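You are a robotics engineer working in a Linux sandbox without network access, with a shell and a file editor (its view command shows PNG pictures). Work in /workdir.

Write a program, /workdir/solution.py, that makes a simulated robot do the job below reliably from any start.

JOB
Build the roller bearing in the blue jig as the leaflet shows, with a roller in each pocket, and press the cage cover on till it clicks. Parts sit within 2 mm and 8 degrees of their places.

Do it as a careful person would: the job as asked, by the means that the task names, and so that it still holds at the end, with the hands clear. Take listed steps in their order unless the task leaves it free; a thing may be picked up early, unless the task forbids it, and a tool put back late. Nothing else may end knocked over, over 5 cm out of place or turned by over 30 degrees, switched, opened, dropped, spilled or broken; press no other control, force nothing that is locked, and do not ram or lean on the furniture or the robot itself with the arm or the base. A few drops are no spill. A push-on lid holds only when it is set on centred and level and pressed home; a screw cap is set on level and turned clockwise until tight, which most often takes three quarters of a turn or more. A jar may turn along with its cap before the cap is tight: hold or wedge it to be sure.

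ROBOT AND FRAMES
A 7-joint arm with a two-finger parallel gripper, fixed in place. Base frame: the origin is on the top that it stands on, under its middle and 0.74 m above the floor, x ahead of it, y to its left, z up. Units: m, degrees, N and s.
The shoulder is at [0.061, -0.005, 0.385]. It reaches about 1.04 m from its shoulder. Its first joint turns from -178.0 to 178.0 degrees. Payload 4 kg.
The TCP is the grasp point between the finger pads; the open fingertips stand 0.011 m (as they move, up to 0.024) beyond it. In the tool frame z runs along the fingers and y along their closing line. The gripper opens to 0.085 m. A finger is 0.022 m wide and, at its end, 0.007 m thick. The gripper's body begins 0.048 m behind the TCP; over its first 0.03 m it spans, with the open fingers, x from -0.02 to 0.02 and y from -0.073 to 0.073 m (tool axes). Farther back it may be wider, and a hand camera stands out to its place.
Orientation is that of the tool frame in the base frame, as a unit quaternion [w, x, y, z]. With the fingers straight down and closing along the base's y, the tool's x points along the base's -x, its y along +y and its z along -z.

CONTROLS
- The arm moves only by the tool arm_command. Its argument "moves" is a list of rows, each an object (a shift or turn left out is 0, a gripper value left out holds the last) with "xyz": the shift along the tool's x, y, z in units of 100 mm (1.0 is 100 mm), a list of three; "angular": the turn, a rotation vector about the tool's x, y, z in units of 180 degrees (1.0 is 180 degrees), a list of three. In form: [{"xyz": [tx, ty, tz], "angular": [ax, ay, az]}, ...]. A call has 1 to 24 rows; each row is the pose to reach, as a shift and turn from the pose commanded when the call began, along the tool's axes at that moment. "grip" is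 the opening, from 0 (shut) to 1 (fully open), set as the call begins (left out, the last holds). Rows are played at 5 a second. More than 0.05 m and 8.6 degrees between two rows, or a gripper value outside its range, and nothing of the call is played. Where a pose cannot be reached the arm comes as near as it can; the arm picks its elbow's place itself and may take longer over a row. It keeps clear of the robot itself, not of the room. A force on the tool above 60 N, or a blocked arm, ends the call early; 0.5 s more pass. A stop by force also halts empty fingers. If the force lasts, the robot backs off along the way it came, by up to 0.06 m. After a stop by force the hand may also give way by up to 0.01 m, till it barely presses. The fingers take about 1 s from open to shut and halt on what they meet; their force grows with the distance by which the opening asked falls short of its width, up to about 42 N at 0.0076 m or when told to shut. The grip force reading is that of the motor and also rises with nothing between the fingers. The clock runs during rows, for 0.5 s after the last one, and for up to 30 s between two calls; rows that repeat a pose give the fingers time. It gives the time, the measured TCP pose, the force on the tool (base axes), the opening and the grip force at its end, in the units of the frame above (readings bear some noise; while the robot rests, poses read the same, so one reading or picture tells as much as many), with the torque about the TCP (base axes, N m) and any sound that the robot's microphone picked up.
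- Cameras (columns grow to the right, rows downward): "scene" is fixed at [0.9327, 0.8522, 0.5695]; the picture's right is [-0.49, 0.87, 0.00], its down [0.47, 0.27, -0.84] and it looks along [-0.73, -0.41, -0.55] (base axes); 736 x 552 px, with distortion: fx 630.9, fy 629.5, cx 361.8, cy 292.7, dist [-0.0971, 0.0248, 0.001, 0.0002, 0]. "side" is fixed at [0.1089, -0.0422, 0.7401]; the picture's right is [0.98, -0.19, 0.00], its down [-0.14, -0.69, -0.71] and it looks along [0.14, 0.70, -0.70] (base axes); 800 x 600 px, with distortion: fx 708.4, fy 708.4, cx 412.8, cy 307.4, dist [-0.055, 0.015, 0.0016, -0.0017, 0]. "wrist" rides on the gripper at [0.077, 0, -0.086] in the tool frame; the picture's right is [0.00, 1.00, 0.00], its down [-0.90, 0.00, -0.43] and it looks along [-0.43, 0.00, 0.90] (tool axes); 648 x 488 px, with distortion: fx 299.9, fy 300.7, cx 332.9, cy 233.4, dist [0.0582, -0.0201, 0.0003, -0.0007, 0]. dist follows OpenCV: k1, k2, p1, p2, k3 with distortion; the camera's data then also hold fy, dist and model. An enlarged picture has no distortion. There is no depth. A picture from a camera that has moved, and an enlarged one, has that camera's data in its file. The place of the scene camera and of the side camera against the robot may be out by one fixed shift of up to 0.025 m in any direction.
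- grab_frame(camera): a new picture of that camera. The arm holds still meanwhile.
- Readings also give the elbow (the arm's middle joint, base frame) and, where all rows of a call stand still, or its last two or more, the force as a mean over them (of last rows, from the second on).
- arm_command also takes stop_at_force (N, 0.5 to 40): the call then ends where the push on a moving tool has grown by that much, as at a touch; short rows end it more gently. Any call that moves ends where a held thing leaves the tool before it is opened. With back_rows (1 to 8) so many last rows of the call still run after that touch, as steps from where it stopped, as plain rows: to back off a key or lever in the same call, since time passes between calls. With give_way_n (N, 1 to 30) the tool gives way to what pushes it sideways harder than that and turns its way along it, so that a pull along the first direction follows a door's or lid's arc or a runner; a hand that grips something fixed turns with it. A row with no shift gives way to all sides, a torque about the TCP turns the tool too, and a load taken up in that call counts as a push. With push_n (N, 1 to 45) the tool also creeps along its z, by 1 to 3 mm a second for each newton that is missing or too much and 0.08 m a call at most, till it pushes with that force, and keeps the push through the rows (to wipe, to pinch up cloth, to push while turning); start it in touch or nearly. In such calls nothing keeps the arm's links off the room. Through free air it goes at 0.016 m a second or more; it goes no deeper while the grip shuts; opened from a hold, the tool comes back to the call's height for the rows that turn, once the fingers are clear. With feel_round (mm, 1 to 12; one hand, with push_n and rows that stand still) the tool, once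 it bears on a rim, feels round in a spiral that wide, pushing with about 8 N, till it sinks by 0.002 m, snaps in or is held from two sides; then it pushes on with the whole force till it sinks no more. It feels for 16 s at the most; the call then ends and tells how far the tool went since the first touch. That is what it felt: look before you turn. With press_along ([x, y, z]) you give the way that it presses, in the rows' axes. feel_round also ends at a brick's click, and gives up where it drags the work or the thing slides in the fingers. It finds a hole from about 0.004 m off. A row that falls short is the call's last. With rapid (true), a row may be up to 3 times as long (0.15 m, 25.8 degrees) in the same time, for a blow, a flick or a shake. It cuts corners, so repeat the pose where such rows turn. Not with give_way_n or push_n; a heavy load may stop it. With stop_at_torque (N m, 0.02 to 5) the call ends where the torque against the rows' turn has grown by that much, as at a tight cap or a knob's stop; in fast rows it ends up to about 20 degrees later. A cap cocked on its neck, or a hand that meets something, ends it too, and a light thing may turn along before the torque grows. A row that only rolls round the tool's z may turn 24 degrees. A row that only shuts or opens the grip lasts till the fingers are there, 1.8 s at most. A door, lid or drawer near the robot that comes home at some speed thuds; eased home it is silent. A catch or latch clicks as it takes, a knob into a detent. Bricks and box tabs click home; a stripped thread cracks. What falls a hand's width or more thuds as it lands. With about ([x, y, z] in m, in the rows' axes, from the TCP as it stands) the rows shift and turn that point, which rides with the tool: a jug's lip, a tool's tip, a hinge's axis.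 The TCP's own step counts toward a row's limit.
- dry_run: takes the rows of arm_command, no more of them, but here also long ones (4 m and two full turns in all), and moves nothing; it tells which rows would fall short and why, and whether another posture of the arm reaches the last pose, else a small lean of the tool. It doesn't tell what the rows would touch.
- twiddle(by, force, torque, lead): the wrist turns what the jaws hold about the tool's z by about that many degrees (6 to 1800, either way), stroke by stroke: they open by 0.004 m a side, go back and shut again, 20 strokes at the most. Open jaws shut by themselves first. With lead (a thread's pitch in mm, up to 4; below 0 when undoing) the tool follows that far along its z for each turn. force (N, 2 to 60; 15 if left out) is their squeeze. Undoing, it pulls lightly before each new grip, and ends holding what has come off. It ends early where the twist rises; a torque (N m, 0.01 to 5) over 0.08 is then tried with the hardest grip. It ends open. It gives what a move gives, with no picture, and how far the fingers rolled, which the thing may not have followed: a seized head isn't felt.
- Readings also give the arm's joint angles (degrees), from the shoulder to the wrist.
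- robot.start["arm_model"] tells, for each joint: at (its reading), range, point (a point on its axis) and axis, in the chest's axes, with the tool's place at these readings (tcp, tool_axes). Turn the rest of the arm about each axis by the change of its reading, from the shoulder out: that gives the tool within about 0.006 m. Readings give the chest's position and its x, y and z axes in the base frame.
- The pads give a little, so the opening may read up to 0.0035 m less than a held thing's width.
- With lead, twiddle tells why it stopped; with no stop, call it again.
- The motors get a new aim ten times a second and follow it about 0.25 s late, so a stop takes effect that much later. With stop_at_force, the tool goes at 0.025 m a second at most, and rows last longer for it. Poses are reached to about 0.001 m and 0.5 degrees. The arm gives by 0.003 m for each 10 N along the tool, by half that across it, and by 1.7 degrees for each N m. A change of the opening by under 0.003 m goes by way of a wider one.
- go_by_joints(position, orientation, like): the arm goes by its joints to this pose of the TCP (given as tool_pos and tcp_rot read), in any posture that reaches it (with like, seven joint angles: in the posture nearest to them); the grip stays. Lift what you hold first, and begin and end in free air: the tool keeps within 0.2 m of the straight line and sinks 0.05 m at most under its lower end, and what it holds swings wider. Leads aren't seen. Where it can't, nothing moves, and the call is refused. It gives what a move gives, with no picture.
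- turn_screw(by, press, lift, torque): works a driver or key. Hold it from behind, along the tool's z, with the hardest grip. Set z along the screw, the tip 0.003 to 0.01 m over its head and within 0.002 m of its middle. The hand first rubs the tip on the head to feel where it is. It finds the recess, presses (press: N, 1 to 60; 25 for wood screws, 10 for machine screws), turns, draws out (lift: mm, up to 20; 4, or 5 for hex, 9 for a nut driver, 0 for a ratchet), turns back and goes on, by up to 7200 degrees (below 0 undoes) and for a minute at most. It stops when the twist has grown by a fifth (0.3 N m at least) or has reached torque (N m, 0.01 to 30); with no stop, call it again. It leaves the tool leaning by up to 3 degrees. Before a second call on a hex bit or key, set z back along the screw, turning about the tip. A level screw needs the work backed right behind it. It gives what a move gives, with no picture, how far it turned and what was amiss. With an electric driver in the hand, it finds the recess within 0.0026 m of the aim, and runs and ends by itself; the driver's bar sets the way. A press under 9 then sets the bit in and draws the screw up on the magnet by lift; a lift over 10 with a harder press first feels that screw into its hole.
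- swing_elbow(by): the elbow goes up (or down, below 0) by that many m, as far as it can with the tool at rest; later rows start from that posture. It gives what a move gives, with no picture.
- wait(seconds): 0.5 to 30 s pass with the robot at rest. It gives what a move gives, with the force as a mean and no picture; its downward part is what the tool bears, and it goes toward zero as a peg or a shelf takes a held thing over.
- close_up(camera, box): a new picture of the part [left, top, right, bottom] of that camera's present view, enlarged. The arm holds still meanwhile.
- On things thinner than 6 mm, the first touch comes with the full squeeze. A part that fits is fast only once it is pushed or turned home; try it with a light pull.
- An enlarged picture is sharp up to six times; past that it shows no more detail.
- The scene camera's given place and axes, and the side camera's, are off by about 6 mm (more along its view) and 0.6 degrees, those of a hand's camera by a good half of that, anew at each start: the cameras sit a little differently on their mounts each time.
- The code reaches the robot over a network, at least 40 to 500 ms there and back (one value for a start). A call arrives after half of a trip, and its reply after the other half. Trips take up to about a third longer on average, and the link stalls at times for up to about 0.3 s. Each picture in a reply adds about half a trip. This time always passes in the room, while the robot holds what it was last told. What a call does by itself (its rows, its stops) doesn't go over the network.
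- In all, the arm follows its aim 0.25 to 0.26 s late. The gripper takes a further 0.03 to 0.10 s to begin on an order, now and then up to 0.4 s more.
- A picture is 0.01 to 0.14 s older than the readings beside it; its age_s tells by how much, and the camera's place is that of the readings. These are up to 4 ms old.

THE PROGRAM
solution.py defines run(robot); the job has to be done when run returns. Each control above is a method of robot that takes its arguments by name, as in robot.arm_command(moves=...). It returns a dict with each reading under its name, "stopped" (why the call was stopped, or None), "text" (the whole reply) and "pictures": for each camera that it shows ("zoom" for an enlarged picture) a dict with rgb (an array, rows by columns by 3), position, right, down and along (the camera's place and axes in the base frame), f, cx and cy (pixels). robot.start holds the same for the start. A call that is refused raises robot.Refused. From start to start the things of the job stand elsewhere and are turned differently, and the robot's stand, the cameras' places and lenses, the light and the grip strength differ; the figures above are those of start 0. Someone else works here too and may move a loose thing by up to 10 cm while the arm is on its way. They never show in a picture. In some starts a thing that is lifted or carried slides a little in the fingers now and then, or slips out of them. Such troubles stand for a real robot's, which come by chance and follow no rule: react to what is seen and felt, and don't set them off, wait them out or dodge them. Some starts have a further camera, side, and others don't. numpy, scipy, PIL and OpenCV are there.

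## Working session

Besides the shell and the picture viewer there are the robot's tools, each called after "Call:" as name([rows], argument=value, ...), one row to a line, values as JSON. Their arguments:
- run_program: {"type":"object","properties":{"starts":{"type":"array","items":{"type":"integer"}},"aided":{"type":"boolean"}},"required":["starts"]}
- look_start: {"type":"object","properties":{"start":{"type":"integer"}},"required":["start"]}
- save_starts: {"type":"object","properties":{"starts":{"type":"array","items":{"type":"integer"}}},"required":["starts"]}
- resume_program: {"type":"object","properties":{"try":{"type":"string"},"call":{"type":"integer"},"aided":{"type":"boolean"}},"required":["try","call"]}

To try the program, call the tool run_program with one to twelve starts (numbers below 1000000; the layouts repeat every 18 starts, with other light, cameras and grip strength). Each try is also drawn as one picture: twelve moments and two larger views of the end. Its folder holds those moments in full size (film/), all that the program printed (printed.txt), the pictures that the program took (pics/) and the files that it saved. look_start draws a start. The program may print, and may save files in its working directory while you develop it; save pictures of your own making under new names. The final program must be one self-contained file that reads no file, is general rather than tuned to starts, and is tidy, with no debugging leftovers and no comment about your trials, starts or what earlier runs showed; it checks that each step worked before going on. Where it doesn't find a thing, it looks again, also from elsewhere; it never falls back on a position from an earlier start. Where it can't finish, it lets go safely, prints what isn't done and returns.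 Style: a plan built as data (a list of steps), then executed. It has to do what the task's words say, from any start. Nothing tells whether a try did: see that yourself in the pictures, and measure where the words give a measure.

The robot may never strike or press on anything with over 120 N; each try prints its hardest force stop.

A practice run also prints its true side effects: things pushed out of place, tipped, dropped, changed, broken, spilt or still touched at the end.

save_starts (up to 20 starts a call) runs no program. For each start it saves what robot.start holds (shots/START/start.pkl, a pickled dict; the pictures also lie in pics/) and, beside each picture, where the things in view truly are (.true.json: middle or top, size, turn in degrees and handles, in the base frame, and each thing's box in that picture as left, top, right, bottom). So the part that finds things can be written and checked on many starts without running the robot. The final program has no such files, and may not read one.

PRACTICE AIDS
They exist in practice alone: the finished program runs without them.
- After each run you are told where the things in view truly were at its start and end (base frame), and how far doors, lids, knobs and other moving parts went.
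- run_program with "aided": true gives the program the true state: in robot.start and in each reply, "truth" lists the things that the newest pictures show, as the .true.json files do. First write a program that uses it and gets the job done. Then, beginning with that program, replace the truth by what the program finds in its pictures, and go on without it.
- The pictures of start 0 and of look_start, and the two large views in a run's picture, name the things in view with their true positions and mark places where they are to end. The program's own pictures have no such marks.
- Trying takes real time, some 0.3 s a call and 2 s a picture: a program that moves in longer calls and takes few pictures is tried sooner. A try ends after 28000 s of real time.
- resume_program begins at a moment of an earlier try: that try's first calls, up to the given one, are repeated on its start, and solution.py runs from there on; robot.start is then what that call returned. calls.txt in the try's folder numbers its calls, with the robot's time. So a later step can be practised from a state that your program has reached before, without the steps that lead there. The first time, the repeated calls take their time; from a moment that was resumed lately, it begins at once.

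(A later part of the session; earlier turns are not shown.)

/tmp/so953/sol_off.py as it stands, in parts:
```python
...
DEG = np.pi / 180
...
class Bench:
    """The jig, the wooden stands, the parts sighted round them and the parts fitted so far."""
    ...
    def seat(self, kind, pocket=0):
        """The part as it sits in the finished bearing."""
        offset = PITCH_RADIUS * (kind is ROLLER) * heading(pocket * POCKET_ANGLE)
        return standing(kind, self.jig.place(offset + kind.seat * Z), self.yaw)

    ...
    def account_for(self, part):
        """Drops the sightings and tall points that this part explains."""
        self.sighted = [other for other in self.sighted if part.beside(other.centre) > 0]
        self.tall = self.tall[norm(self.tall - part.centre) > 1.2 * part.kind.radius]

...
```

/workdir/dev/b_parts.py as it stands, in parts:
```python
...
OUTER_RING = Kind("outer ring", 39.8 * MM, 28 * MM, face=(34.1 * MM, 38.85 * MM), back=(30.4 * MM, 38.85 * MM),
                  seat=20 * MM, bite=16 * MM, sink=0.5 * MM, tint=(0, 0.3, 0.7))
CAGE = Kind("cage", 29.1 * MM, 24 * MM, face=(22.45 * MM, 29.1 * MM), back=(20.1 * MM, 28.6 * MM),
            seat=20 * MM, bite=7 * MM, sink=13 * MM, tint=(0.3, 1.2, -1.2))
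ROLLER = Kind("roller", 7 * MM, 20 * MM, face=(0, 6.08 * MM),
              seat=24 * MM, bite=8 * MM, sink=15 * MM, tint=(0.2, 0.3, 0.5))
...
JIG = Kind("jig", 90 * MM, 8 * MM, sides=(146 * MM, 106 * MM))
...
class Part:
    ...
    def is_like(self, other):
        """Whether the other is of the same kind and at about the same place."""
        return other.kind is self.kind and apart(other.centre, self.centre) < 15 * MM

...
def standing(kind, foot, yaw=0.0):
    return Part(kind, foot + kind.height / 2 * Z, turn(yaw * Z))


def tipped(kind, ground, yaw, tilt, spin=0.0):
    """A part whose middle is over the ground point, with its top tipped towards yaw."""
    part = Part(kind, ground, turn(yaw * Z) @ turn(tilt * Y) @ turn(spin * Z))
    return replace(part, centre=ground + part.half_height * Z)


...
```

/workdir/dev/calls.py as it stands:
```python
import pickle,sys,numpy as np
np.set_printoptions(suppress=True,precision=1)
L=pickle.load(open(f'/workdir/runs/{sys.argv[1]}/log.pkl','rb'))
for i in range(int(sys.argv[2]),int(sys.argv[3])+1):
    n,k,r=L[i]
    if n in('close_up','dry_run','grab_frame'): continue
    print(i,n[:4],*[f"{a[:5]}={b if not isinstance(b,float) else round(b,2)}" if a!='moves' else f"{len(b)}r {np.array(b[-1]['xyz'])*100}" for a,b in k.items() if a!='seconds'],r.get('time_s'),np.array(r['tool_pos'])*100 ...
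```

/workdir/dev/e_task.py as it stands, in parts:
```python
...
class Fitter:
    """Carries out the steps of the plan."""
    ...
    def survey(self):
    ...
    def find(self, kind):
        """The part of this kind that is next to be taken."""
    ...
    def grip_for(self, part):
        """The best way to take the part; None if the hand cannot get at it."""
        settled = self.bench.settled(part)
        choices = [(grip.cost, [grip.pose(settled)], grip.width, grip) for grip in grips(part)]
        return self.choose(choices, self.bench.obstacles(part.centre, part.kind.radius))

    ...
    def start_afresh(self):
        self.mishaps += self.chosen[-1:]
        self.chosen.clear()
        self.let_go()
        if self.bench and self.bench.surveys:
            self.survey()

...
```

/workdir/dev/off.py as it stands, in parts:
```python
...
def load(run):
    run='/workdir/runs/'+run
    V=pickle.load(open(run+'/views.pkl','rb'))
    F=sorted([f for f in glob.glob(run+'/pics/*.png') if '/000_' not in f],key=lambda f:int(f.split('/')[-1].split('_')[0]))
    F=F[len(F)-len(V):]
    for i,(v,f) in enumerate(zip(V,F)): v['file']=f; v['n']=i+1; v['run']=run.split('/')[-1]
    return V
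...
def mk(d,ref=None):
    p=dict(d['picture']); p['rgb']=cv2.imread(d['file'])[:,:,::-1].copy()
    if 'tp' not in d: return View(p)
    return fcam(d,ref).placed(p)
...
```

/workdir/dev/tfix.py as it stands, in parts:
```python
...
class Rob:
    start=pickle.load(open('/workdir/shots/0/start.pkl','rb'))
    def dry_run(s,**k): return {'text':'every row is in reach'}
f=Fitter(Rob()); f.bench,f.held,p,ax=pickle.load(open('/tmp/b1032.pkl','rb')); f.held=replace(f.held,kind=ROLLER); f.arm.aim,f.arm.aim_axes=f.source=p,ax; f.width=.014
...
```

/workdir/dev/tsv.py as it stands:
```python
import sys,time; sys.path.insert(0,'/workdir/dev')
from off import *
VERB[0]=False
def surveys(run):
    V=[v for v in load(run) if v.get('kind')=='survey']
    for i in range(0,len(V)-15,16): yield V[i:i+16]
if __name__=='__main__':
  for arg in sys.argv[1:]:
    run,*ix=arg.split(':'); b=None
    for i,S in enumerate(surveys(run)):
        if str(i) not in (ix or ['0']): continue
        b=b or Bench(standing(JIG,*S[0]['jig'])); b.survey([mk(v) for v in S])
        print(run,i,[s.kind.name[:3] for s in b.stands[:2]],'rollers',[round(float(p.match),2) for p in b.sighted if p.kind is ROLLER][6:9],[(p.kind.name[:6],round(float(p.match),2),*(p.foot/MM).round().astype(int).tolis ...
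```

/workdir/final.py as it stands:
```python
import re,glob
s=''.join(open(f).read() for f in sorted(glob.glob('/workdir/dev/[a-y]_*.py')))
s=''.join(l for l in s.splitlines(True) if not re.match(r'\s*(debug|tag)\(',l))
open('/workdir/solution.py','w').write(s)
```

```bash
cd /workdir; grep -E "chosen|examined|reply|DRY" runs/037_start1044/debug.txt | cut -c1-200; grep -h -A3 "felt round" runs/03[57]*/debug.txt | cut -c1-150 | head -30; cd dev; cat > t1044.py <<'E'
from tsv import *
class Rob:
    start=pickle.load(open('/workdir/shots/0/start.pkl','rb'))
    def dry_run(s,**k): return {'text':'every row is in reach'}
S=list(surveys('035_start1044'))[-1]; f=Fitter(Rob()); b=f.bench=Bench(standing(JIG,*S[0]['jig'])); b.survey([mk(v) for v in S])
b.fitted=[b.seat(OUTER_RING),b.seat(CAGE)]
part=tipped(ROLLER,np.array([.1311,.4443,0]),46.1*DEG,90*DEG); s=[p for p in b.sighted if part.is_like(p)]; print([p.match for p in s])
f.setbacks=s*9; seen=[]; f.examine=f.examine_warily=lambda x: seen.append(part.is_like(x))
for f.found in ([],[part]):
    with suppress(Trouble): seen.clear(); f.find(ROLLER)
    print('looked at',seen)
b.account_for(part); f.let_go=f.survey=lambda: None
for i in range(4):
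    g=f.grip_for(part); print(round(g.cost,2),g.width,round(g.yaw/DEG),round(g.tilt/DEG)); f.start_afresh()
E
python3 t1044.py
```

```text
[97|v28] examined <roller [194.76 625.99   6.59] lying 5.1 m 0.92>
[109|v30] chosen 0.19 (([0.13, 0.44, 0.  ]), 0.8028514559173916)
[114|v31]   reply: ['stopped in row 10: the force on the tool'] [0.1313, 0.4458, 0.0254] [0.2, 0.3, 0.1]
[176|v49] examined <roller [129.55 447.14   6.77] lying 45.5 m 0.87>
[177|v49] chosen 0.24 Grip(cost=(0.052359877559829515), width=0.014, yaw=(0.7939462656991301), tilt=(-0.6457718232379017), low=(-0.006199999999999998), ahead=(-0.009569981221040443))
[184|v50]   reply: ['stopped in row 16: the force on the tool'] [0.1423, 0.4581, 0.0259] [-0.7, -0.1, 1.3]
[190|v51] chosen 0.29 (([0.14, 0.61, 0.  ]), (1.4565186119805134))
[198|v52]   reply: ['stopped in row 7: the force on the tool '] [0.1336, 0.5968, 0.0271] [-0.7, -0.3, 0.9]
[207|v54] examined <roller [135.78 615.96   9.72] tilt 0.0 m 1.00>
[208|v54] chosen 0.00 Grip(cost=(0.0), width=0.014, yaw=(1.4398966328953218), tilt=(0.0), low=(0.002), ahead=(-0.010999994400000001))
[222|v56] chosen 0.00 (([0.14, 0.61, 0.  ]), (1.4565186119805134))
[227|v57]   reply: ['stopped in row 10: the force on the tool'] [0.1368, 0.6151, 0.036] [-1.1, 0.3, 0.5]
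[446|v103] felt round [ 0.31  0.22 -2.69] [-1.0, 0.6, 1.1]
[447|v103] down [ 0.52 -0.26 -2.19] [-0.3, -0.8, 0.8]
[452|v103] swivel? [-35.  27.   0. 122.  -0.  31. -55.] [1.0, 35.5, 51.7, 122.8, -42.7, 41.9, -10.6]
[453|v103] swivel! [-36.5, 27.6, -0.9, 121.4, 0.5, 31.2, -54.8] None
--
[925|v200] felt round [ 0.47 -0.23 -6.53] [-0.3, -0.6, 0.9]
[926|v200] down [ 0.37  0.17 -3.03] [1.1, -0.1, -2.3]
[935|v202] inspect <inner ring [ 349.49 -183.08   35.53] tilt 0.5 m 1.00> [-0.35  0.13 -0.97] -0.80
[935|v202] STEP lay the cover on the cage 0
--
[577|v113] felt round [ 0.64 -0.9  -4.57] [-0.5, 1.1, 1.2]
[583|v113] down [-0.06 -0.44 -2.27] [0.1, -0.4, -0.2]
[592|v115] inspect <cage [300.41 216.31  31.24] tilt 0.4 yaw 1.5 m 0.99> [ 0.41 -0.82 31.24]
[592|v115] inspect <roller [280.92 234.45  32.99] tilt 1.4 m 1.00> [-0.79 -0.95 -1.01] -0.85
--
[472|v109] felt round [-0.31  1.95 -2.85] [-6.7, -3.1, 10.6]
[478|v109] down [-0.24  0.42 -2.35] [-0.3, 1.7, 2.2]
[487|v111] inspect <cage [ 399.74 -233.02   30.8 ] tilt 0.1 yaw 43.6 m 1.00> [-0.02  0.13 30.8 ]
[487|v111] inspect <roller [ 398.98 -259.77   32.62] tilt 0.6 m 0.99> [-0.83 -0.77 -1.38] -1.30
--
[603|v130] felt round [-0.09  0.25 -2.74] [1.1, 1.9, -0.5]
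[604|v130] down [-0.14 -0.57 -2.24] [-0.3, 1.1, -0.1]
[613|v132] inspect <cage [ 398.92 -233.43   30.68] tilt 0.2 yaw 0.1 m 1.00> [-0.84 -0.28 30.68]
[613|v132] inspect <roller [ 417.18 -214.62   32.33] tilt 1.8 m 1.00> [-0.81  0.21 -1.67] -1.45
--
[200|v45] felt round [-0.95  3.45 -2.72] [3.0, -6.8, 8.0]
[205|v45] down [-1.24  1.96 -1.32] [3.4, 0.2, 1.2]
[214|v47] inspect <cage [499.03 216.59  32.05] tilt 0.1 yaw 39.3 m 0.99> [-0.96 -0.46 32.05]
[214|v47] inspect <roller [472.9 219.   33.9] tilt 1.9 m 1.00> [-1.25  1.99 -0.1 ] 0.13
--
[np.float64(1.4133248628501671)]
looked at [np.False_, np.False_, np.False_]
looked at [np.False_, np.False_, np.False_, np.True_]
0.0 0.014 46 50
6.0 0.014 46 0
6.35 0.014 46 -20
6.35 0.014 46 20
```

```bash
cd /workdir; grep -A1 "felt round" runs/03[57]*/debug.txt | grep -v "^--" | cut -c6-110; R=$(grep -l "felt round \[-0.95  3.45" runs/03[57]*/debug.txt | cut -d/ -f2); python3 dev/calls.py $R 197 206; R=$(grep -l "felt round \[-0.31  1.95" runs/03[57]*/debug.txt | cut -d/ -f2); python3 dev/calls.py $R 471 479
```

```text
035_start1035/debug.txt:[446|v103] felt round [ 0.31  0.22 -2.69] [-1.0, 0.6, 1.1]
035_start1035/debug.txt-[447|v103] down [ 0.52 -0.26 -2.19] [-0.3, -0.8, 0.8]
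035_start1035/debug.txt:[925|v200] felt round [ 0.47 -0.23 -6.53] [-0.3, -0.6, 0.9]
035_start1035/debug.txt-[926|v200] down [ 0.37  0.17 -3.03] [1.1, -0.1, -2.3]
035_start1038/debug.txt:[577|v113] felt round [ 0.64 -0.9  -4.57] [-0.5, 1.1, 1.2]
035_start1038/debug.txt-[583|v113] down [-0.06 -0.44 -2.27] [0.1, -0.4, -0.2]
035_start1039/debug.txt:[472|v109] felt round [-0.31  1.95 -2.85] [-6.7, -3.1, 10.6]
035_start1039/debug.txt-[478|v109] down [-0.24  0.42 -2.35] [-0.3, 1.7, 2.2]
035_start1039/debug.txt:[603|v130] felt round [-0.09  0.25 -2.74] [1.1, 1.9, -0.5]
035_start1039/debug.txt-[604|v130] down [-0.14 -0.57 -2.24] [-0.3, 1.1, -0.1]
035_start1041/debug.txt:[200|v45] felt round [-0.95  3.45 -2.72] [3.0, -6.8, 8.0]
035_start1041/debug.txt-[205|v45] down [-1.24  1.96 -1.32] [3.4, 0.2, 1.2]
035_start1041/debug.txt:[491|v92] felt round [-0.48 -1.24 -2.88] [1.9, 1.6, 9.7]
035_start1041/debug.txt-[497|v92] down [-0.55 -1.1  -2.28] [-0.7, 0.2, 0.8]
035_start1045/debug.txt:[403|v78] felt round [-0.49  0.44 -3.  ] [1.2, 0.3, 0.5]
035_start1045/debug.txt-[408|v78] down [ 0.03 -0.51 -2.3 ] [-0.9, -0.2, 0.3]
035_start1045/debug.txt:[449|v85] felt round [-0.41 -0.36 -2.73] [0.0, 0.8, 0.5]
035_start1045/debug.txt-[450|v85] down [ 0.54  0.72 -2.23] [0.0, 0.6, -0.1]
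037_start1024/debug.txt:[408|v85] felt round [-0.7  -0.07 -2.73] [-0.2, -0.2, 1.2]
037_start1024/debug.txt-[409|v85] down [-0.47 -0.55 -2.23] [-0.5, -2.0, 3.4]
037_start1026/debug.txt:[613|v111] felt round [-0.04 -0.06 -6.25] [1.0, -0.7, 0.2]
037_start1026/debug.txt-[614|v111] down [-0.14 -0.36 -2.55] [-0.1, -0.1, -1.2]
037_start1029/debug.txt:[209|v48] felt round [ 0.82 -0.89 -2.73] [-1.0, 0.2, 0.4]
037_start1029/debug.txt-[210|v48] down [-0.26 -0.45 -2.13] [-0.3, -0.5, -0.1]
037_start1035/debug.txt:[403|v78] felt round [-0.48  0.71 -2.62] [0.2, 0.2, 0.6]
037_start1035/debug.txt-[409|v78] down [-0.09 -0.58 -2.02] [-1.0, 0.7, 1.7]
037_start1037/debug.txt:[342|v64] felt round [ 0.25 -0.45 -2.64] [4.1, 4.2, 6.6]
037_start1037/debug.txt-[343|v64] down [-0.07 -0.44 -2.24] [4.4, 2.8, 6.7]
037_start1039/debug.txt:[367|v81] felt round [ 0.89  2.85 -2.71] [-1.2, -0.2, 9.4]
037_start1039/debug.txt-[373|v81] down [-1.16 -0.08 -1.21] [0.4, 0.6, -0.3]
197 arm_ 1r [ 0.3  0.3 -0.4] stop_=5 228.5 [474.3 215.9  82.3] [0.1, -0.8, -0.9] 0.0139 30.3   
198 arm_ 2r [-0.2 -1.5  0.4] stop_=5 229.5 [474.2 218.3  82.6] [-0.2, 0.2, -0.5] 0.0139 30.5   
199 arm_ 5r [0. 0. 7.] stop_=5 231.2 [474.1 219.5  79. ] [0.1, -0.4, -0.3] 0.0139 30.4 stopped in row 5: the force on the tool changed by  
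200 arm_ 8r [0. 0. 0.] push_=8 feel_=2.5 press=[-3.999980000100001e-06, 0.003999980000100001, 0.9999920000400002] 248.8 [473.1 220.8  72.2] [3.0, -6.8, 8.0] 0.0139 31.1   
201 arm_ 3r [ 0.   0.  -2.2] stop_=10 250.0 [472.9 221.7  72.6] [5.1, -3.6, 3.2] 0.0139 30.4   
202 arm_ 3r [ 0.2  0.9 -1.8] stop_=10 251.2 [472.8 221.8  72.6] [6.3, -2.1, -2.5] 0.0139 30.5   
203 arm_ 3r [ 0.3  1.  -1.8] stop_=10 252.4 [473.1 221.   74.4] [5.0, 0.1, -1.8] 0.0139 30.4   
204 arm_ 4r [1.1 3.7 0. ] stop_=10 253.8 [472.7 219.1  75.4] [4.6, -0.2, -0.7] 0.0139 30.5   
205 arm_ 2r [-0.  -0.   2.5] stop_=5 254.7 [472.9 219.2  73.1] [3.4, 0.2, 1.2] 0.0139 30.5   
206 arm_ 1r [0 0 0] grip=0.27 256.2 [472.9 219.1  72.9] [-0.2, -0.4, -0.1] 0.0231 0.1   
471 arm_ 5r [ 0. -0.  7.] stop_=5 723.3 [ 399.3 -260.3   78. ] [0.5, -0.1, -0.1] 0.0134 12.0 stopped in row 5: the force on the tool changed by  
472 arm_ 8r [0. 0. 0.] push_=8 feel_=2.5 press=[0.0014264122331353762, -0.004239225136064322, 0.9999899971091645] 741.1 [ 399.1 -258.7   72.1] [-6.7, -3.1, 10.6] 0.0134 12.4   
473 arm_ 3r [ 0.   0.  -2.4] stop_=10 742.5 [ 399.7 -258.9   72.2] [-5.4, -3.0, 5.0] 0.0134 12.4   
474 arm_ 3r [-0.2  0.6 -2.3] stop_=10 743.9 [ 400.7 -257.1   73. ] [-0.6, -2.6, 0.0] 0.0134 12.4   
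475 arm_ 3r [ 1.6  1.6 -1.4] stop_=10 745.3 [ 400.6 -257.5   73.3] [-0.8, -0.9, -1.3] 0.0134 12.2   
476 arm_ 3r [ 1.2  1.5 -1.1] stop_=10 746.7 [ 398.7 -258.1   75.1] [0.6, 0.0, 0.1] 0.0134 12.1   
477 arm_ 3r [ 2.3 -1.4  0.7] stop_=10 748.1 [ 398.8 -259.3   73.7] [0.3, 2.6, -0.2] 0.0134 12.2   
478 arm_ 2r [-0.  -0.   2.5] stop_=5 749.3 [ 399.8 -260.    72.1] [-0.3, 1.7, 2.2] 0.0134 12.8   
479 arm_ 1r [0 0 0] grip=0.27 750.5 [ 400.  -260.5   71.8] [1.1, -1.5, 2.4] 0.0227 0.1   
```

```bash
cd /workdir; python3 final.py; python3 -B -c "import solution"; awk 'length>120' solution.py; grep -nE "truth|debug|tag\(|imwrite|pickle|misgrip" solution.py; python3 -m pyflakes solution.py 2>&1 | head; cp solution.py dev/final_038.txt; wc -l solution.py
```

```text
python3.13: No module named pyflakes
1709 solution.py
```

Call:
run_program(starts=[1048,1049,1050,1051,1052,1053,1054,1055,1056,1057,1061,1062])

```text
start 1048: the program ran to its end; ended at 1056 s after 725 calls; force stops 0; side effects: none; picture: runs/038_start1048/film.png
truly, at the start (base frame, m): outer ring middle [0.578, -0.376, 0.014], turned 159.0 degrees; brass cage middle [0.372, -0.371, 0.012], turned -62.0 degrees; steel roller middle [0.454, -0.352, 0.01], turned 116.0 degrees; steel roller middle [0.395, -0.207, 0.018], turned -108.0 degrees; steel roller middle [0.531, -0.134, 0.01], turned -77.0 degrees; steel roller middle [0.602, -0.145, 0.01], turned 173.0 degrees; steel roller middle [0.745, -0.159, 0.01], turned -102.0 degrees; steel roller middle [0.662, -0.335, 0.01], turned 158.0 degrees; steel roller middle [0.879, -0.222, 0.01], turned 165.0 degrees; steel roller middle [0.826, -0.165, 0.01], turned 2.0 degrees; inner ring middle [0.428, -0.119, 0.017], turned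 -68.0 degrees; bronze cage cover middle [0.839, -0.34, 0.017], turned -30.0 degrees; leaflet middle [0.444, 0.073, 0.133], turned 11.0 degrees
truly, at the end (base frame, m): outer ring middle [0.45, -0.233, 0.034], turned 166.0 degrees; brass cage middle [0.451, -0.233, 0.032], turned -44.0 degrees; steel roller middle [0.47, -0.251, 0.034], turned 102.0 degrees; steel roller middle [0.477, -0.232, 0.034], turned -77.0 degrees; steel roller middle [0.433, -0.252, 0.034], turned -7.0 degrees; steel roller middle [0.424, -0.233, 0.034], turned -166.0 degrees; steel roller middle [0.469, -0.214, 0.034], turned -30.0 degrees; steel roller middle [0.451, -0.259, 0.034], turned 104.0 degrees; steel roller middle [0.432, -0.215, 0.034], turned 145.0 degrees; steel roller middle [0.45, -0.206, 0.034], turned -32.0 degrees; inner ring middle [0.451, -0.233, 0.037], turned -83.0 degrees; bronze cage cover middle [0.451, -0.233, 0.047], turned -30.0 degrees; drilled beech board middle [0.66, -0.238, 0.008], turned 0.0 degrees; leaflet middle [0.444, 0.073, 0.133], turned 11.0 degrees
put a roller in pocket 7: the roller is no longer where it was
The bearing is built.

start 1049: the program ran to its end; ended at 754 s after 647 calls; force stops 0; side effects: none; picture: runs/038_start1049/film.png
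truly, at the start (base frame, m): outer ring middle [0.378, 0.315, 0.014], turned 174.0 degrees; brass cage middle [0.413, 0.097, 0.012], turned 131.0 degrees; steel roller middle [0.703, 0.126, 0.01], turned 151.0 degrees; steel roller middle [0.723, 0.313, 0.01], turned 133.0 degrees; steel roller middle [0.595, 0.225, 0.01], turned 15.0 degrees; steel roller middle [0.693, 0.275, 0.01], turned 113.0 degrees; steel roller middle [0.571, 0.148, 0.01], turned -7.0 degrees; steel roller middle [0.948, 0.142, 0.01], turned -139.0 degrees; steel roller middle [0.905, 0.275, 0.01], turned -88.0 degrees; steel roller middle [0.552, 0.243, 0.018], turned -178.0 degrees; inner ring middle [0.39, 0.201, 0.017], turned -150.0 degrees; bronze cage cover middle [0.817, 0.084, 0.017], turned -20.0 degrees; leaflet middle [0.564, 0.485, 0.133], turned 3.0 degrees; drilled beech board middle [0.71, 0.212, 0.008], turned 0.0 degrees
truly, at the end (base frame, m): outer ring middle [0.5, 0.217, 0.034], turned 159.0 degrees; brass cage middle [0.5, 0.217, 0.032], turned -180.0 degrees; steel roller middle [0.526, 0.217, 0.034], turned 137.0 degrees; steel roller middle [0.519, 0.235, 0.034], turned 151.0 degrees; steel roller middle [0.474, 0.217, 0.034], turned -17.0 degrees; steel roller middle [0.519, 0.199, 0.034], turned -10.0 degrees; steel roller middle [0.482, 0.198, 0.034], turned 80.0 degrees; steel roller middle [0.482, 0.235, 0.034], turned 167.0 degrees; steel roller middle [0.5, 0.243, 0.034], turned -10.0 degrees; steel roller middle [0.5, 0.191, 0.034], turned -131.0 degrees; inner ring middle [0.5, 0.217, 0.037], turned -150.0 degrees; bronze cage cover middle [0.5, 0.217, 0.047], turned -42.0 degrees; leaflet middle [0.564, 0.485, 0.133], turned 3.0 degrees; drilled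 beech board middle [0.71, 0.212, 0.008], turned 0.0 degrees; ribbed beech block middle [0.817, 0.084, 0.007], turned -20.0 degrees
The bearing is built.

start 1050: the program ran to its end; ended at 1282 s after 783 calls; force stops 0; side effects: none; picture: runs/038_start1050/film.png
truly, at the start (base frame, m): outer ring middle [0.253, -0.351, 0.014], turned 177.0 degrees; brass cage middle [0.155, -0.147, 0.012], turned -4.0 degrees; steel roller middle [0.223, -0.107, 0.01], turned -157.0 degrees; steel roller middle [0.31, -0.282, 0.01], turned 102.0 degrees; steel roller middle [0.528, -0.276, 0.01], turned -9.0 degrees; steel roller middle [0.594, -0.304, 0.01], turned 171.0 degrees; steel roller middle [0.33, -0.054, 0.01], turned 58.0 degrees; steel roller middle [0.293, -0.114, 0.007], turned -23.0 degrees; steel roller middle [0.507, -0.008, 0.007], turned 156.0 degrees; steel roller middle [0.435, -0.122, 0.01], turned 72.0 degrees; inner ring middle [0.186, -0.216, 0.017], turned 79.0 degrees; bronze cage cover middle [0.756, -0.18, 0.017], turned -36.0 degrees
truly, at the end (base frame, m): outer ring middle [0.35, -0.183, 0.034], turned -153.0 degrees; brass cage middle [0.35, -0.183, 0.032], turned -1.0 degrees; steel roller middle [0.332, -0.164, 0.034], turned -167.0 degrees; steel roller middle [0.368, -0.164, 0.034], turned -169.0 degrees; steel roller middle [0.368, -0.202, 0.034], turned -29.0 degrees; steel roller middle [0.35, -0.157, 0.034], turned 108.0 degrees; steel roller middle [0.35, -0.209, 0.034], turned -29.0 degrees; steel roller middle [0.376, -0.183, 0.034], turned -148.0 degrees; steel roller middle [0.331, -0.201, 0.034], turned 148.0 degrees; steel roller middle [0.324, -0.182, 0.034], turned 59.0 degrees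; inner ring middle [0.35, -0.183, 0.037], turned 108.0 degrees; bronze cage cover middle [0.35, -0.183, 0.047], turned -102.0 degrees; drilled beech board middle [0.545, -0.083, 0.008], turned -2.0 degrees; leaflet middle [0.416, 0.122, 0.133], turned -7.0 degrees
The bearing is built.

start 1051: the program ran to its end; ended at 1544 s after 626 calls; force stops 0; side effects: none; picture: runs/038_start1051/film.png
truly, at the start (base frame, m): outer ring middle [0.368, -0.091, 0.014], turned -142.0 degrees; brass cage middle [0.209, -0.221, 0.012], turned -66.0 degrees; steel roller middle [0.643, -0.109, 0.01], turned 19.0 degrees; steel roller middle [0.564, -0.347, 0.01], turned 3.0 degrees; steel roller middle [0.558, -0.311, 0.01], turned 128.0 degrees; steel roller middle [0.622, -0.15, 0.01], turned 97.0 degrees; steel roller middle [0.455, -0.165, 0.01], turned 173.0 degrees; steel roller middle [0.624, -0.341, 0.01], turned -30.0 degrees; steel roller middle [0.531, -0.113, 0.01], turned 148.0 degrees; steel roller middle [0.792, -0.144, 0.01], turned 20.0 degrees; inner ring middle [0.3, -0.255, 0.017], turned -146.0 degrees; bronze cage cover middle [0.849, -0.304, 0.017], turned 30.0 degrees; drilled beech board middle [0.66, -0.238, 0.008], turned 0.0 degrees
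truly, at the end (base frame, m): outer ring middle [0.45, -0.233, 0.034], turned -157.0 degrees; brass cage middle [0.209, -0.221, 0.012], turned -66.0 degrees; steel roller middle [0.643, -0.109, 0.01], turned 19.0 degrees; steel roller middle [0.564, -0.347, 0.01], turned 3.0 degrees; steel roller middle [0.558, -0.311, 0.01], turned 128.0 degrees; steel roller middle [0.622, -0.15, 0.01], turned 97.0 degrees; steel roller middle [0.455, -0.165, 0.01], turned 173.0 degrees; steel roller middle [0.624, -0.341, 0.01], turned -30.0 degrees; steel roller middle [0.531, -0.113, 0.01], turned 148.0 degrees; steel roller middle [0.792, -0.144, 0.01], turned 20.0 degrees; inner ring middle [0.3, -0.255, 0.017], turned -146.0 degrees; bronze cage cover middle [0.849, -0.304, 0.017], turned 30.0 degrees; drilled beech board middle [0.66, -0.238, 0.008], turned 0.0 degrees; leaflet middle [0.488, 0.123, 0.133], turned 13.0 degrees
set the cage in the outer ring: no cage was found
set the cage in the outer ring: no cage was found
set the cage in the outer ring: no cage was found
set the cage in the outer ring: no cage was found
set the cage in the outer ring: no cage was found
set the cage in the outer ring: no cage was found
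set the cage in the outer ring: no cage was found
set the cage in the outer ring: no cage was found
Not done: set the cage in the outer ring; put a roller in pocket 1; put a roller in pocket 2; put a roller in pocket 3; put a roller in pocket 4; put a roller in pocket 5; put a roller in pocket 6; put a roller in pocket 7; put a roller in pocket 8; set the inner ring between the rollers; lay the cover on the cage; press the cover on till it clicks

start 1052: the program ran to its end; ended at 909 s after 705 calls; force stops 0; side effects: none; picture: runs/038_start1052/film.png
truly, at the start (base frame, m): outer ring middle [0.471, 0.345, 0.014], turned -50.0 degrees; brass cage middle [0.28, 0.364, 0.012], turned 167.0 degrees; steel roller middle [0.584, 0.306, 0.01], turned 91.0 degrees; steel roller middle [0.701, 0.24, 0.01], turned 66.0 degrees; steel roller middle [0.835, 0.256, 0.01], turned -71.0 degrees; steel roller middle [0.626, 0.095, 0.01], turned 101.0 degrees; steel roller middle [0.372, 0.147, 0.007], turned 177.0 degrees; steel roller middle [0.673, 0.286, 0.01], turned -5.0 degrees; steel roller middle [0.711, 0.303, 0.01], turned 33.0 degrees; steel roller middle [0.491, 0.165, 0.01], turned 11.0 degrees; inner ring middle [0.285, 0.204, 0.017], turned -151.0 degrees; bronze cage cover middle [0.798, 0.13, 0.017], turned -18.0 degrees
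truly, at the end (base frame, m): outer ring middle [0.4, 0.217, 0.034], turned -58.0 degrees; brass cage middle [0.4, 0.217, 0.032], turned 135.0 degrees; steel roller middle [0.382, 0.199, 0.034], turned 101.0 degrees; steel roller middle [0.418, 0.236, 0.034], turned 108.0 degrees; steel roller middle [0.381, 0.236, 0.034], turned -125.0 degrees; steel roller middle [0.418, 0.199, 0.034], turned 51.0 degrees; steel roller middle [0.4, 0.191, 0.034], turned 119.0 degrees; steel roller middle [0.426, 0.217, 0.034], turned -38.0 degrees; steel roller middle [0.4, 0.243, 0.034], turned 101.0 degrees; steel roller middle [0.373, 0.217, 0.034], turned 10.0 degrees; inner ring middle [0.4, 0.217, 0.037], turned -166.0 degrees; bronze cage cover middle [0.4, 0.217, 0.047], turned -39.0 degrees; drilled beech board middle [0.6, 0.202, 0.008], turned -3.0 degrees; leaflet middle [0.364, 0.552, 0.133], turned -9.0 degrees
The bearing is built.

start 1053: the program ran to its end; ended at 801 s after 697 calls; force stops 0; side effects: none; picture: runs/038_start1053/film.png
truly, at the start (base frame, m): outer ring middle [0.289, -0.406, 0.014], turned 123.0 degrees; brass cage middle [0.264, -0.029, 0.012], turned -139.0 degrees; steel roller middle [0.439, -0.199, 0.01], turned -25.0 degrees; steel roller middle [0.616, -0.301, 0.01], turned 149.0 degrees; steel roller middle [0.373, -0.258, 0.01], turned 133.0 degrees; steel roller middle [0.671, -0.139, 0.01], turned -172.0 degrees; steel roller middle [0.354, -0.104, 0.01], turned -91.0 degrees; steel roller middle [0.556, -0.317, 0.01], turned 153.0 degrees; steel roller middle [0.759, -0.121, 0.01], turned -91.0 degrees; steel roller middle [0.485, -0.042, 0.01], turned -175.0 degrees; inner ring middle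 [0.275, -0.301, 0.017], turned 161.0 degrees; bronze cage cover middle [0.745, -0.288, 0.017], turned -8.0 degrees; drilled beech board middle [0.564, -0.159, 0.008], turned -5.0 degrees
truly, at the end (base frame, m): outer ring middle [0.35, -0.183, 0.034], turned 154.0 degrees; brass cage middle [0.35, -0.183, 0.032], turned -178.0 degrees; steel roller middle [0.376, -0.182, 0.034], turned 14.0 degrees; steel roller middle [0.332, -0.202, 0.034], turned -136.0 degrees; steel roller middle [0.368, -0.164, 0.034], turned -143.0 degrees; steel roller middle [0.351, -0.209, 0.034], turned 105.0 degrees; steel roller middle [0.349, -0.157, 0.034], turned -168.0 degrees; steel roller middle [0.324, -0.184, 0.034], turned -170.0 degrees; steel roller middle [0.369, -0.201, 0.034], turned -121.0 degrees; steel roller middle [0.331, -0.165, 0.034], turned 145.0 degrees; inner ring middle [0.35, -0.183, 0.037], turned -177.0 degrees; bronze cage cover middle [0.35, -0.183, 0.047], turned 45.0 degrees; drilled beech board middle [0.564, -0.159, 0.008], turned -5.0 degrees; leaflet middle [0.364, 0.156, 0.133], turned 1.0 degrees
put a roller in pocket 7: the roller is no longer where it was
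The bearing is built.

start 1054: the program ran to its end; ended at 941 s after 825 calls; force stops 0; side effects: none; picture: runs/038_start1054/film.png
truly, at the start (base frame, m): outer ring middle [0.657, 0.033, 0.014], turned 137.0 degrees; brass cage middle [0.415, 0.354, 0.012], turned 58.0 degrees; steel roller middle [0.618, 0.342, 0.01], turned 121.0 degrees; steel roller middle [0.583, 0.22, 0.01], turned 120.0 degrees; steel roller middle [0.57, 0.08, 0.01], turned -72.0 degrees; steel roller middle [0.519, 0.355, 0.01], turned -69.0 degrees; steel roller middle [0.527, 0.111, 0.01], turned 156.0 degrees; steel roller middle [0.844, 0.268, 0.01], turned 67.0 degrees; steel roller middle [0.751, 0.15, 0.01], turned -32.0 degrees; steel roller middle [0.818, 0.162, 0.01], turned 158.0 degrees; inner ring middle [0.366, 0.198, 0.017], turned 99.0 degrees; bronze cage cover middle [0.896, 0.082, 0.017], turned -30.0 degrees; leaflet middle [0.479, 0.543, 0.133], turned -10.0 degrees
truly, at the end (base frame, m): outer ring middle [0.5, 0.217, 0.034], turned 167.0 degrees; brass cage middle [0.5, 0.217, 0.032], turned 45.0 degrees; steel roller middle [0.482, 0.199, 0.034], turned 146.0 degrees; steel roller middle [0.474, 0.217, 0.034], turned 105.0 degrees; steel roller middle [0.519, 0.236, 0.034], turned -38.0 degrees; steel roller middle [0.526, 0.217, 0.034], turned -97.0 degrees; steel roller middle [0.5, 0.191, 0.034], turned -118.0 degrees; steel roller middle [0.481, 0.236, 0.034], turned -12.0 degrees; steel roller middle [0.519, 0.199, 0.034], turned -170.0 degrees; steel roller middle [0.5, 0.243, 0.034], turned -126.0 degrees; inner ring middle [0.5, 0.217, 0.037], turned 100.0 degrees; bronze cage cover middle [0.5, 0.217,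 0.047], turned -37.0 degrees; drilled beech board middle [0.71, 0.212, 0.008], turned 0.0 degrees; leaflet middle [0.479, 0.543, 0.133], turned -10.0 degrees
put a roller in pocket 4: the roller is no longer where it was
put a roller in pocket 8: stopped in row 1: the held thing left the tool
The bearing is built.

start 1055: the program ran to its end; ended at 690 s after 639 calls; force stops 0; side effects: none; picture: runs/038_start1055/film.png
truly, at the start (base frame, m): outer ring middle [0.401, -0.097, 0.014], turned 35.0 degrees; brass cage middle [0.225, -0.093, 0.012], turned -75.0 degrees; steel roller middle [0.652, -0.139, 0.01], turned -104.0 degrees; steel roller middle [0.608, -0.351, 0.01], turned 61.0 degrees; steel roller middle [0.455, -0.212, 0.018], turned -115.0 degrees; steel roller middle [0.537, -0.146, 0.01], turned 166.0 degrees; steel roller middle [0.817, -0.17, 0.01], turned -50.0 degrees; steel roller middle [0.633, -0.3, 0.01], turned -153.0 degrees; steel roller middle [0.712, -0.164, 0.01], turned 8.0 degrees; steel roller middle [0.362, -0.326, 0.01], turned 178.0 degrees; inner ring middle [0.193, -0.224, 0.017], turned -133.0 degrees; bronze cage cover middle [0.759, -0.36, 0.017], turned 25.0 degrees; drilled beech board middle [0.61, -0.238, 0.008], turned 0.0 degrees; ribbed beech block middle [0.759, -0.36, 0.007], turned 25.0 degrees
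truly, at the end (base frame, m): outer ring middle [0.4, -0.233, 0.034], turned 20.0 degrees; brass cage middle [0.4, -0.233, 0.032], turned -90.0 degrees; steel roller middle [0.418, -0.215, 0.034], turned -44.0 degrees; steel roller middle [0.418, -0.252, 0.034], turned 47.0 degrees; steel roller middle [0.374, -0.233, 0.034], turned -122.0 degrees; steel roller middle [0.381, -0.251, 0.034], turned -126.0 degrees; steel roller middle [0.381, -0.214, 0.034], turned -79.0 degrees; steel roller middle [0.4, -0.259, 0.034], turned -144.0 degrees; steel roller middle [0.4, -0.207, 0.034], turned -71.0 degrees; steel roller middle [0.426, -0.233, 0.034], turned -142.0 degrees; inner ring middle [0.4, -0.233, 0.037], turned -103.0 degrees; bronze cage cover middle [0.4, -0.233, 0.047], turned 39.0 degrees; drilled beech board middle [0.61, -0.238, 0.008], turned 0.0 degrees; leaflet middle [0.376, 0.12, 0.133], turned -14.0 degrees
The bearing is built.

start 1056: the program ran to its end; ended at 812 s after 607 calls; force stops 0; side effects: none; picture: runs/038_start1056/film.png
truly, at the start (base frame, m): outer ring middle [0.104, 0.319, 0.014], turned -52.0 degrees; brass cage middle [0.258, 0.36, 0.012], turned -109.0 degrees; steel roller middle [0.246, 0.196, 0.018], turned -3.0 degrees; steel roller middle [0.589, 0.116, 0.01], turned 59.0 degrees; steel roller middle [0.554, 0.221, 0.01], turned -27.0 degrees; steel roller middle [0.765, 0.24, 0.01], turned -143.0 degrees; steel roller middle [0.735, 0.19, 0.01], turned 21.0 degrees; steel roller middle [0.428, 0.105, 0.01], turned -174.0 degrees; steel roller middle [0.677, 0.142, 0.01], turned 33.0 degrees; steel roller middle [0.62, 0.32, 0.01], turned -120.0 degrees; inner ring middle [0.344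, 0.109, 0.017], turned -150.0 degrees; bronze cage cover middle [0.655, 0.243, 0.017], turned 26.0 degrees; drilled beech board middle [0.493, 0.27, 0.008], turned 8.0 degrees; leaflet middle [0.268, 0.569, 0.133], turned -3.0 degrees; ribbed beech block middle [0.655, 0.243, 0.007], turned 26.0 degrees
truly, at the end (base frame, m): outer ring middle [0.3, 0.217, 0.034], turned -101.0 degrees; brass cage middle [0.3, 0.217, 0.032], turned -134.0 degrees; steel roller middle [0.282, 0.198, 0.034], turned 15.0 degrees; steel roller middle [0.319, 0.199, 0.034], turned -9.0 degrees; steel roller middle [0.301, 0.191, 0.034], turned -31.0 degrees; steel roller middle [0.282, 0.235, 0.034], turned -39.0 degrees; steel roller middle [0.3, 0.243, 0.034], turned 104.0 degrees; steel roller middle [0.274, 0.217, 0.034], turned 169.0 degrees; steel roller middle [0.318, 0.236, 0.034], turned 54.0 degrees; steel roller middle [0.326, 0.217, 0.034], turned -147.0 degrees; inner ring middle [0.3, 0.217, 0.037], turned -143.0 degrees; bronze cage cover middle [0.3, 0.217, 0.047], turned 101.0 degrees; drilled beech board middle [0.493, 0.27, 0.008], turned 8.0 degrees; leaflet middle [0.268, 0.569, 0.133], turned -3.0 degrees; ribbed beech block middle [0.655, 0.243, 0.007], turned 26.0 degrees
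The bearing is built.

start 1057: the program ran to its end; ended at 990 s after 778 calls; force stops 0; side effects: none; picture: runs/038_start1057/film.png
truly, at the start (base frame, m): outer ring middle [0.338, -0.373, 0.014], turned -67.0 degrees; brass cage middle [0.453, -0.11, 0.012], turned -120.0 degrees; steel roller middle [0.556, -0.163, 0.01], turned -165.0 degrees; steel roller middle [0.539, -0.322, 0.01], turned 130.0 degrees; steel roller middle [0.68, -0.299, 0.01], turned 77.0 degrees; steel roller middle [0.618, -0.161, 0.01], turned 151.0 degrees; steel roller middle [0.282, -0.151, 0.01], turned 46.0 degrees; steel roller middle [0.8, -0.32, 0.01], turned -48.0 degrees; steel roller middle [0.297, -0.188, 0.01], turned 78.0 degrees; steel roller middle [0.357, -0.12, 0.01], turned 36.0 degrees; inner ring middle [0.191, -0.244, 0.017], turned 109.0 degrees; bronze cage cover middle [0.794, -0.144, 0.017], turned 13.0 degrees; drilled beech board middle [0.61, -0.238, 0.008], turned 0.0 degrees; leaflet middle [0.399, 0.112, 0.133], turned 6.0 degrees; ribbed beech block middle [0.794, -0.144, 0.007], turned 13.0 degrees; small orange bin middle [0.84, 0.182, 0.05], turned 4.0 degrees
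truly, at the end (base frame, m): outer ring middle [0.4, -0.233, 0.034], turned -44.0 degrees; brass cage middle [0.4, -0.234, 0.032], turned -136.0 degrees; steel roller middle [0.373, -0.233, 0.034], turned -145.0 degrees; steel roller middle [0.381, -0.252, 0.034], turned -155.0 degrees; steel roller middle [0.381, -0.215, 0.034], turned -104.0 degrees; steel roller middle [0.4, -0.259, 0.034], turned 81.0 degrees; steel roller middle [0.419, -0.216, 0.034], turned 125.0 degrees; steel roller middle [0.4, -0.207, 0.034], turned -122.0 degrees; steel roller middle [0.426, -0.234, 0.034], turned 120.0 degrees; steel roller middle [0.418, -0.252, 0.034], turned 6.0 degrees; inner ring middle [0.4, -0.233, 0.037], turned 169.0 degrees; bronze cage cover middle [0.4, -0.234, 0.047], turned 13.0 degrees; drilled beech board middle [0.61, -0.238, 0.008], turned 0.0 degrees; leaflet middle [0.399, 0.112, 0.133], turned 6.0 degrees
put a roller in pocket 4: stopped in row 8: the held thing left the tool
The bearing is built.

start 1061: the program ran to its end; ended at 976 s after 708 calls; force stops 0; side effects: none; picture: runs/038_start1061/film.png
truly, at the start (base frame, m): outer ring middle [0.34, -0.356, 0.014], turned 61.0 degrees; brass cage middle [0.296, -0.194, 0.012], turned -74.0 degrees; steel roller middle [0.703, -0.269, 0.01], turned 41.0 degrees; steel roller middle [0.89, -0.245, 0.01], turned -116.0 degrees; steel roller middle [0.424, -0.347, 0.01], turned -107.0 degrees; steel roller middle [0.704, -0.359, 0.01], turned -75.0 degrees; steel roller middle [0.417, -0.16, 0.01], turned 119.0 degrees; steel roller middle [0.435, -0.123, 0.01], turned -141.0 degrees; steel roller middle [0.45, -0.301, 0.01], turned 74.0 degrees; steel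 roller middle [0.559, -0.173, 0.01], turned -36.0 degrees; inner ring middle [0.173, -0.35, 0.017], turned 51.0 degrees; bronze cage cover middle [0.771, -0.374, 0.017], turned 0.0 degrees; round die insert middle [0.03, -0.278, 0.007], turned 0.0 degrees; round die insert middle [-0.025, -0.278, 0.007], turned 0.0 degrees; bronze guide bush middle [0.037, -0.208, 0.013], turned 0.0 degrees
truly, at the end (base frame, m): outer ring middle [0.45, -0.233, 0.034], turned 93.0 degrees; brass cage middle [0.45, -0.233, 0.032], turned -90.0 degrees; steel roller middle [0.45, -0.259, 0.034], turned 30.0 degrees; steel roller middle [0.431, -0.215, 0.034], turned -148.0 degrees; steel roller middle [0.468, -0.214, 0.034], turned -4.0 degrees; steel roller middle [0.45, -0.207, 0.034], turned -137.0 degrees; steel roller middle [0.469, -0.252, 0.034], turned 106.0 degrees; steel roller middle [0.476, -0.233, 0.034], turned -123.0 degrees; steel roller middle [0.431, -0.252, 0.034], turned -172.0 degrees; steel roller middle [0.424, -0.233, 0.034], turned -17.0 degrees; inner ring middle [0.45, -0.233, 0.037], turned 94.0 degrees; bronze cage cover middle [0.45, -0.233, 0.047], turned -30.0 degrees; leaflet middle [0.418, 0.032, 0.133], turned -2.0 degrees; drilled beech board middle [0.668, -0.215, 0.008], turned 2.0 degrees; ribbed beech block middle [0.771, -0.374, 0.007], turned 0.0 degrees
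set the outer ring in the jig: the outer ring is no longer where it was
The bearing is built.

start 1062: the program ran to its end; ended at 913 s after 754 calls; force stops 0; side effects: none; picture: runs/038_start1062/film.png
truly, at the start (base frame, m): outer ring middle [0.136, 0.333, 0.014], turned -136.0 degrees; brass cage middle [0.046, 0.544, 0.012], turned 118.0 degrees; steel roller middle [0.092, 0.458, 0.01], turned -121.0 degrees; steel roller middle [0.176, 0.393, 0.01], turned 24.0 degrees; steel roller middle [0.226, 0.642, 0.01], turned -65.0 degrees; steel roller middle [0.198, 0.692, 0.01], turned -75.0 degrees; steel roller middle [0.447, 0.564, 0.01], turned 104.0 degrees; steel roller middle [0.416, 0.65, 0.01], turned 90.0 degrees; steel roller middle [0.195, 0.626, 0.007], turned -85.0 degrees; steel roller middle [0.401, 0.798, 0.01], turned 90.0 degrees; inner ring middle [0.007, 0.384, 0.017], turned 150.0 degrees; bronze cage cover middle [0.45, 0.734, 0.017], turned 81.0 degrees; drilled beech board middle [0.383, 0.555, 0.008], turned 71.0 degrees; ribbed beech block middle [0.45, 0.734, 0.007], turned 81.0 degrees
truly, at the end (base frame, m): outer ring middle [0.2, 0.507, 0.034], turned -121.0 degrees; brass cage middle [0.199, 0.507, 0.032], turned 136.0 degrees; steel roller middle [0.219, 0.489, 0.034], turned -80.0 degrees; steel roller middle [0.181, 0.488, 0.034], turned -15.0 degrees; steel roller middle [0.217, 0.526, 0.034], turned -106.0 degrees; steel roller middle [0.2, 0.481, 0.034], turned -51.0 degrees; steel roller middle [0.181, 0.525, 0.034], turned -97.0 degrees; steel roller middle [0.173, 0.507, 0.034], turned 25.0 degrees; steel roller middle [0.199, 0.533, 0.034], turned 107.0 degrees; steel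 roller middle [0.226, 0.508, 0.034], turned 35.0 degrees; inner ring middle [0.199, 0.507, 0.037], turned 142.0 degrees; bronze cage cover middle [0.199, 0.507, 0.047], turned 90.0 degrees; drilled beech board middle [0.383, 0.555, 0.008], turned 71.0 degrees; leaflet middle [-0.08, 0.705, 0.133], turned 58.0 degrees; ribbed beech block middle [0.45, 0.734, 0.007], turned 81.0 degrees
put a roller in pocket 6: the roller is no longer where it was
The bearing is built.
```

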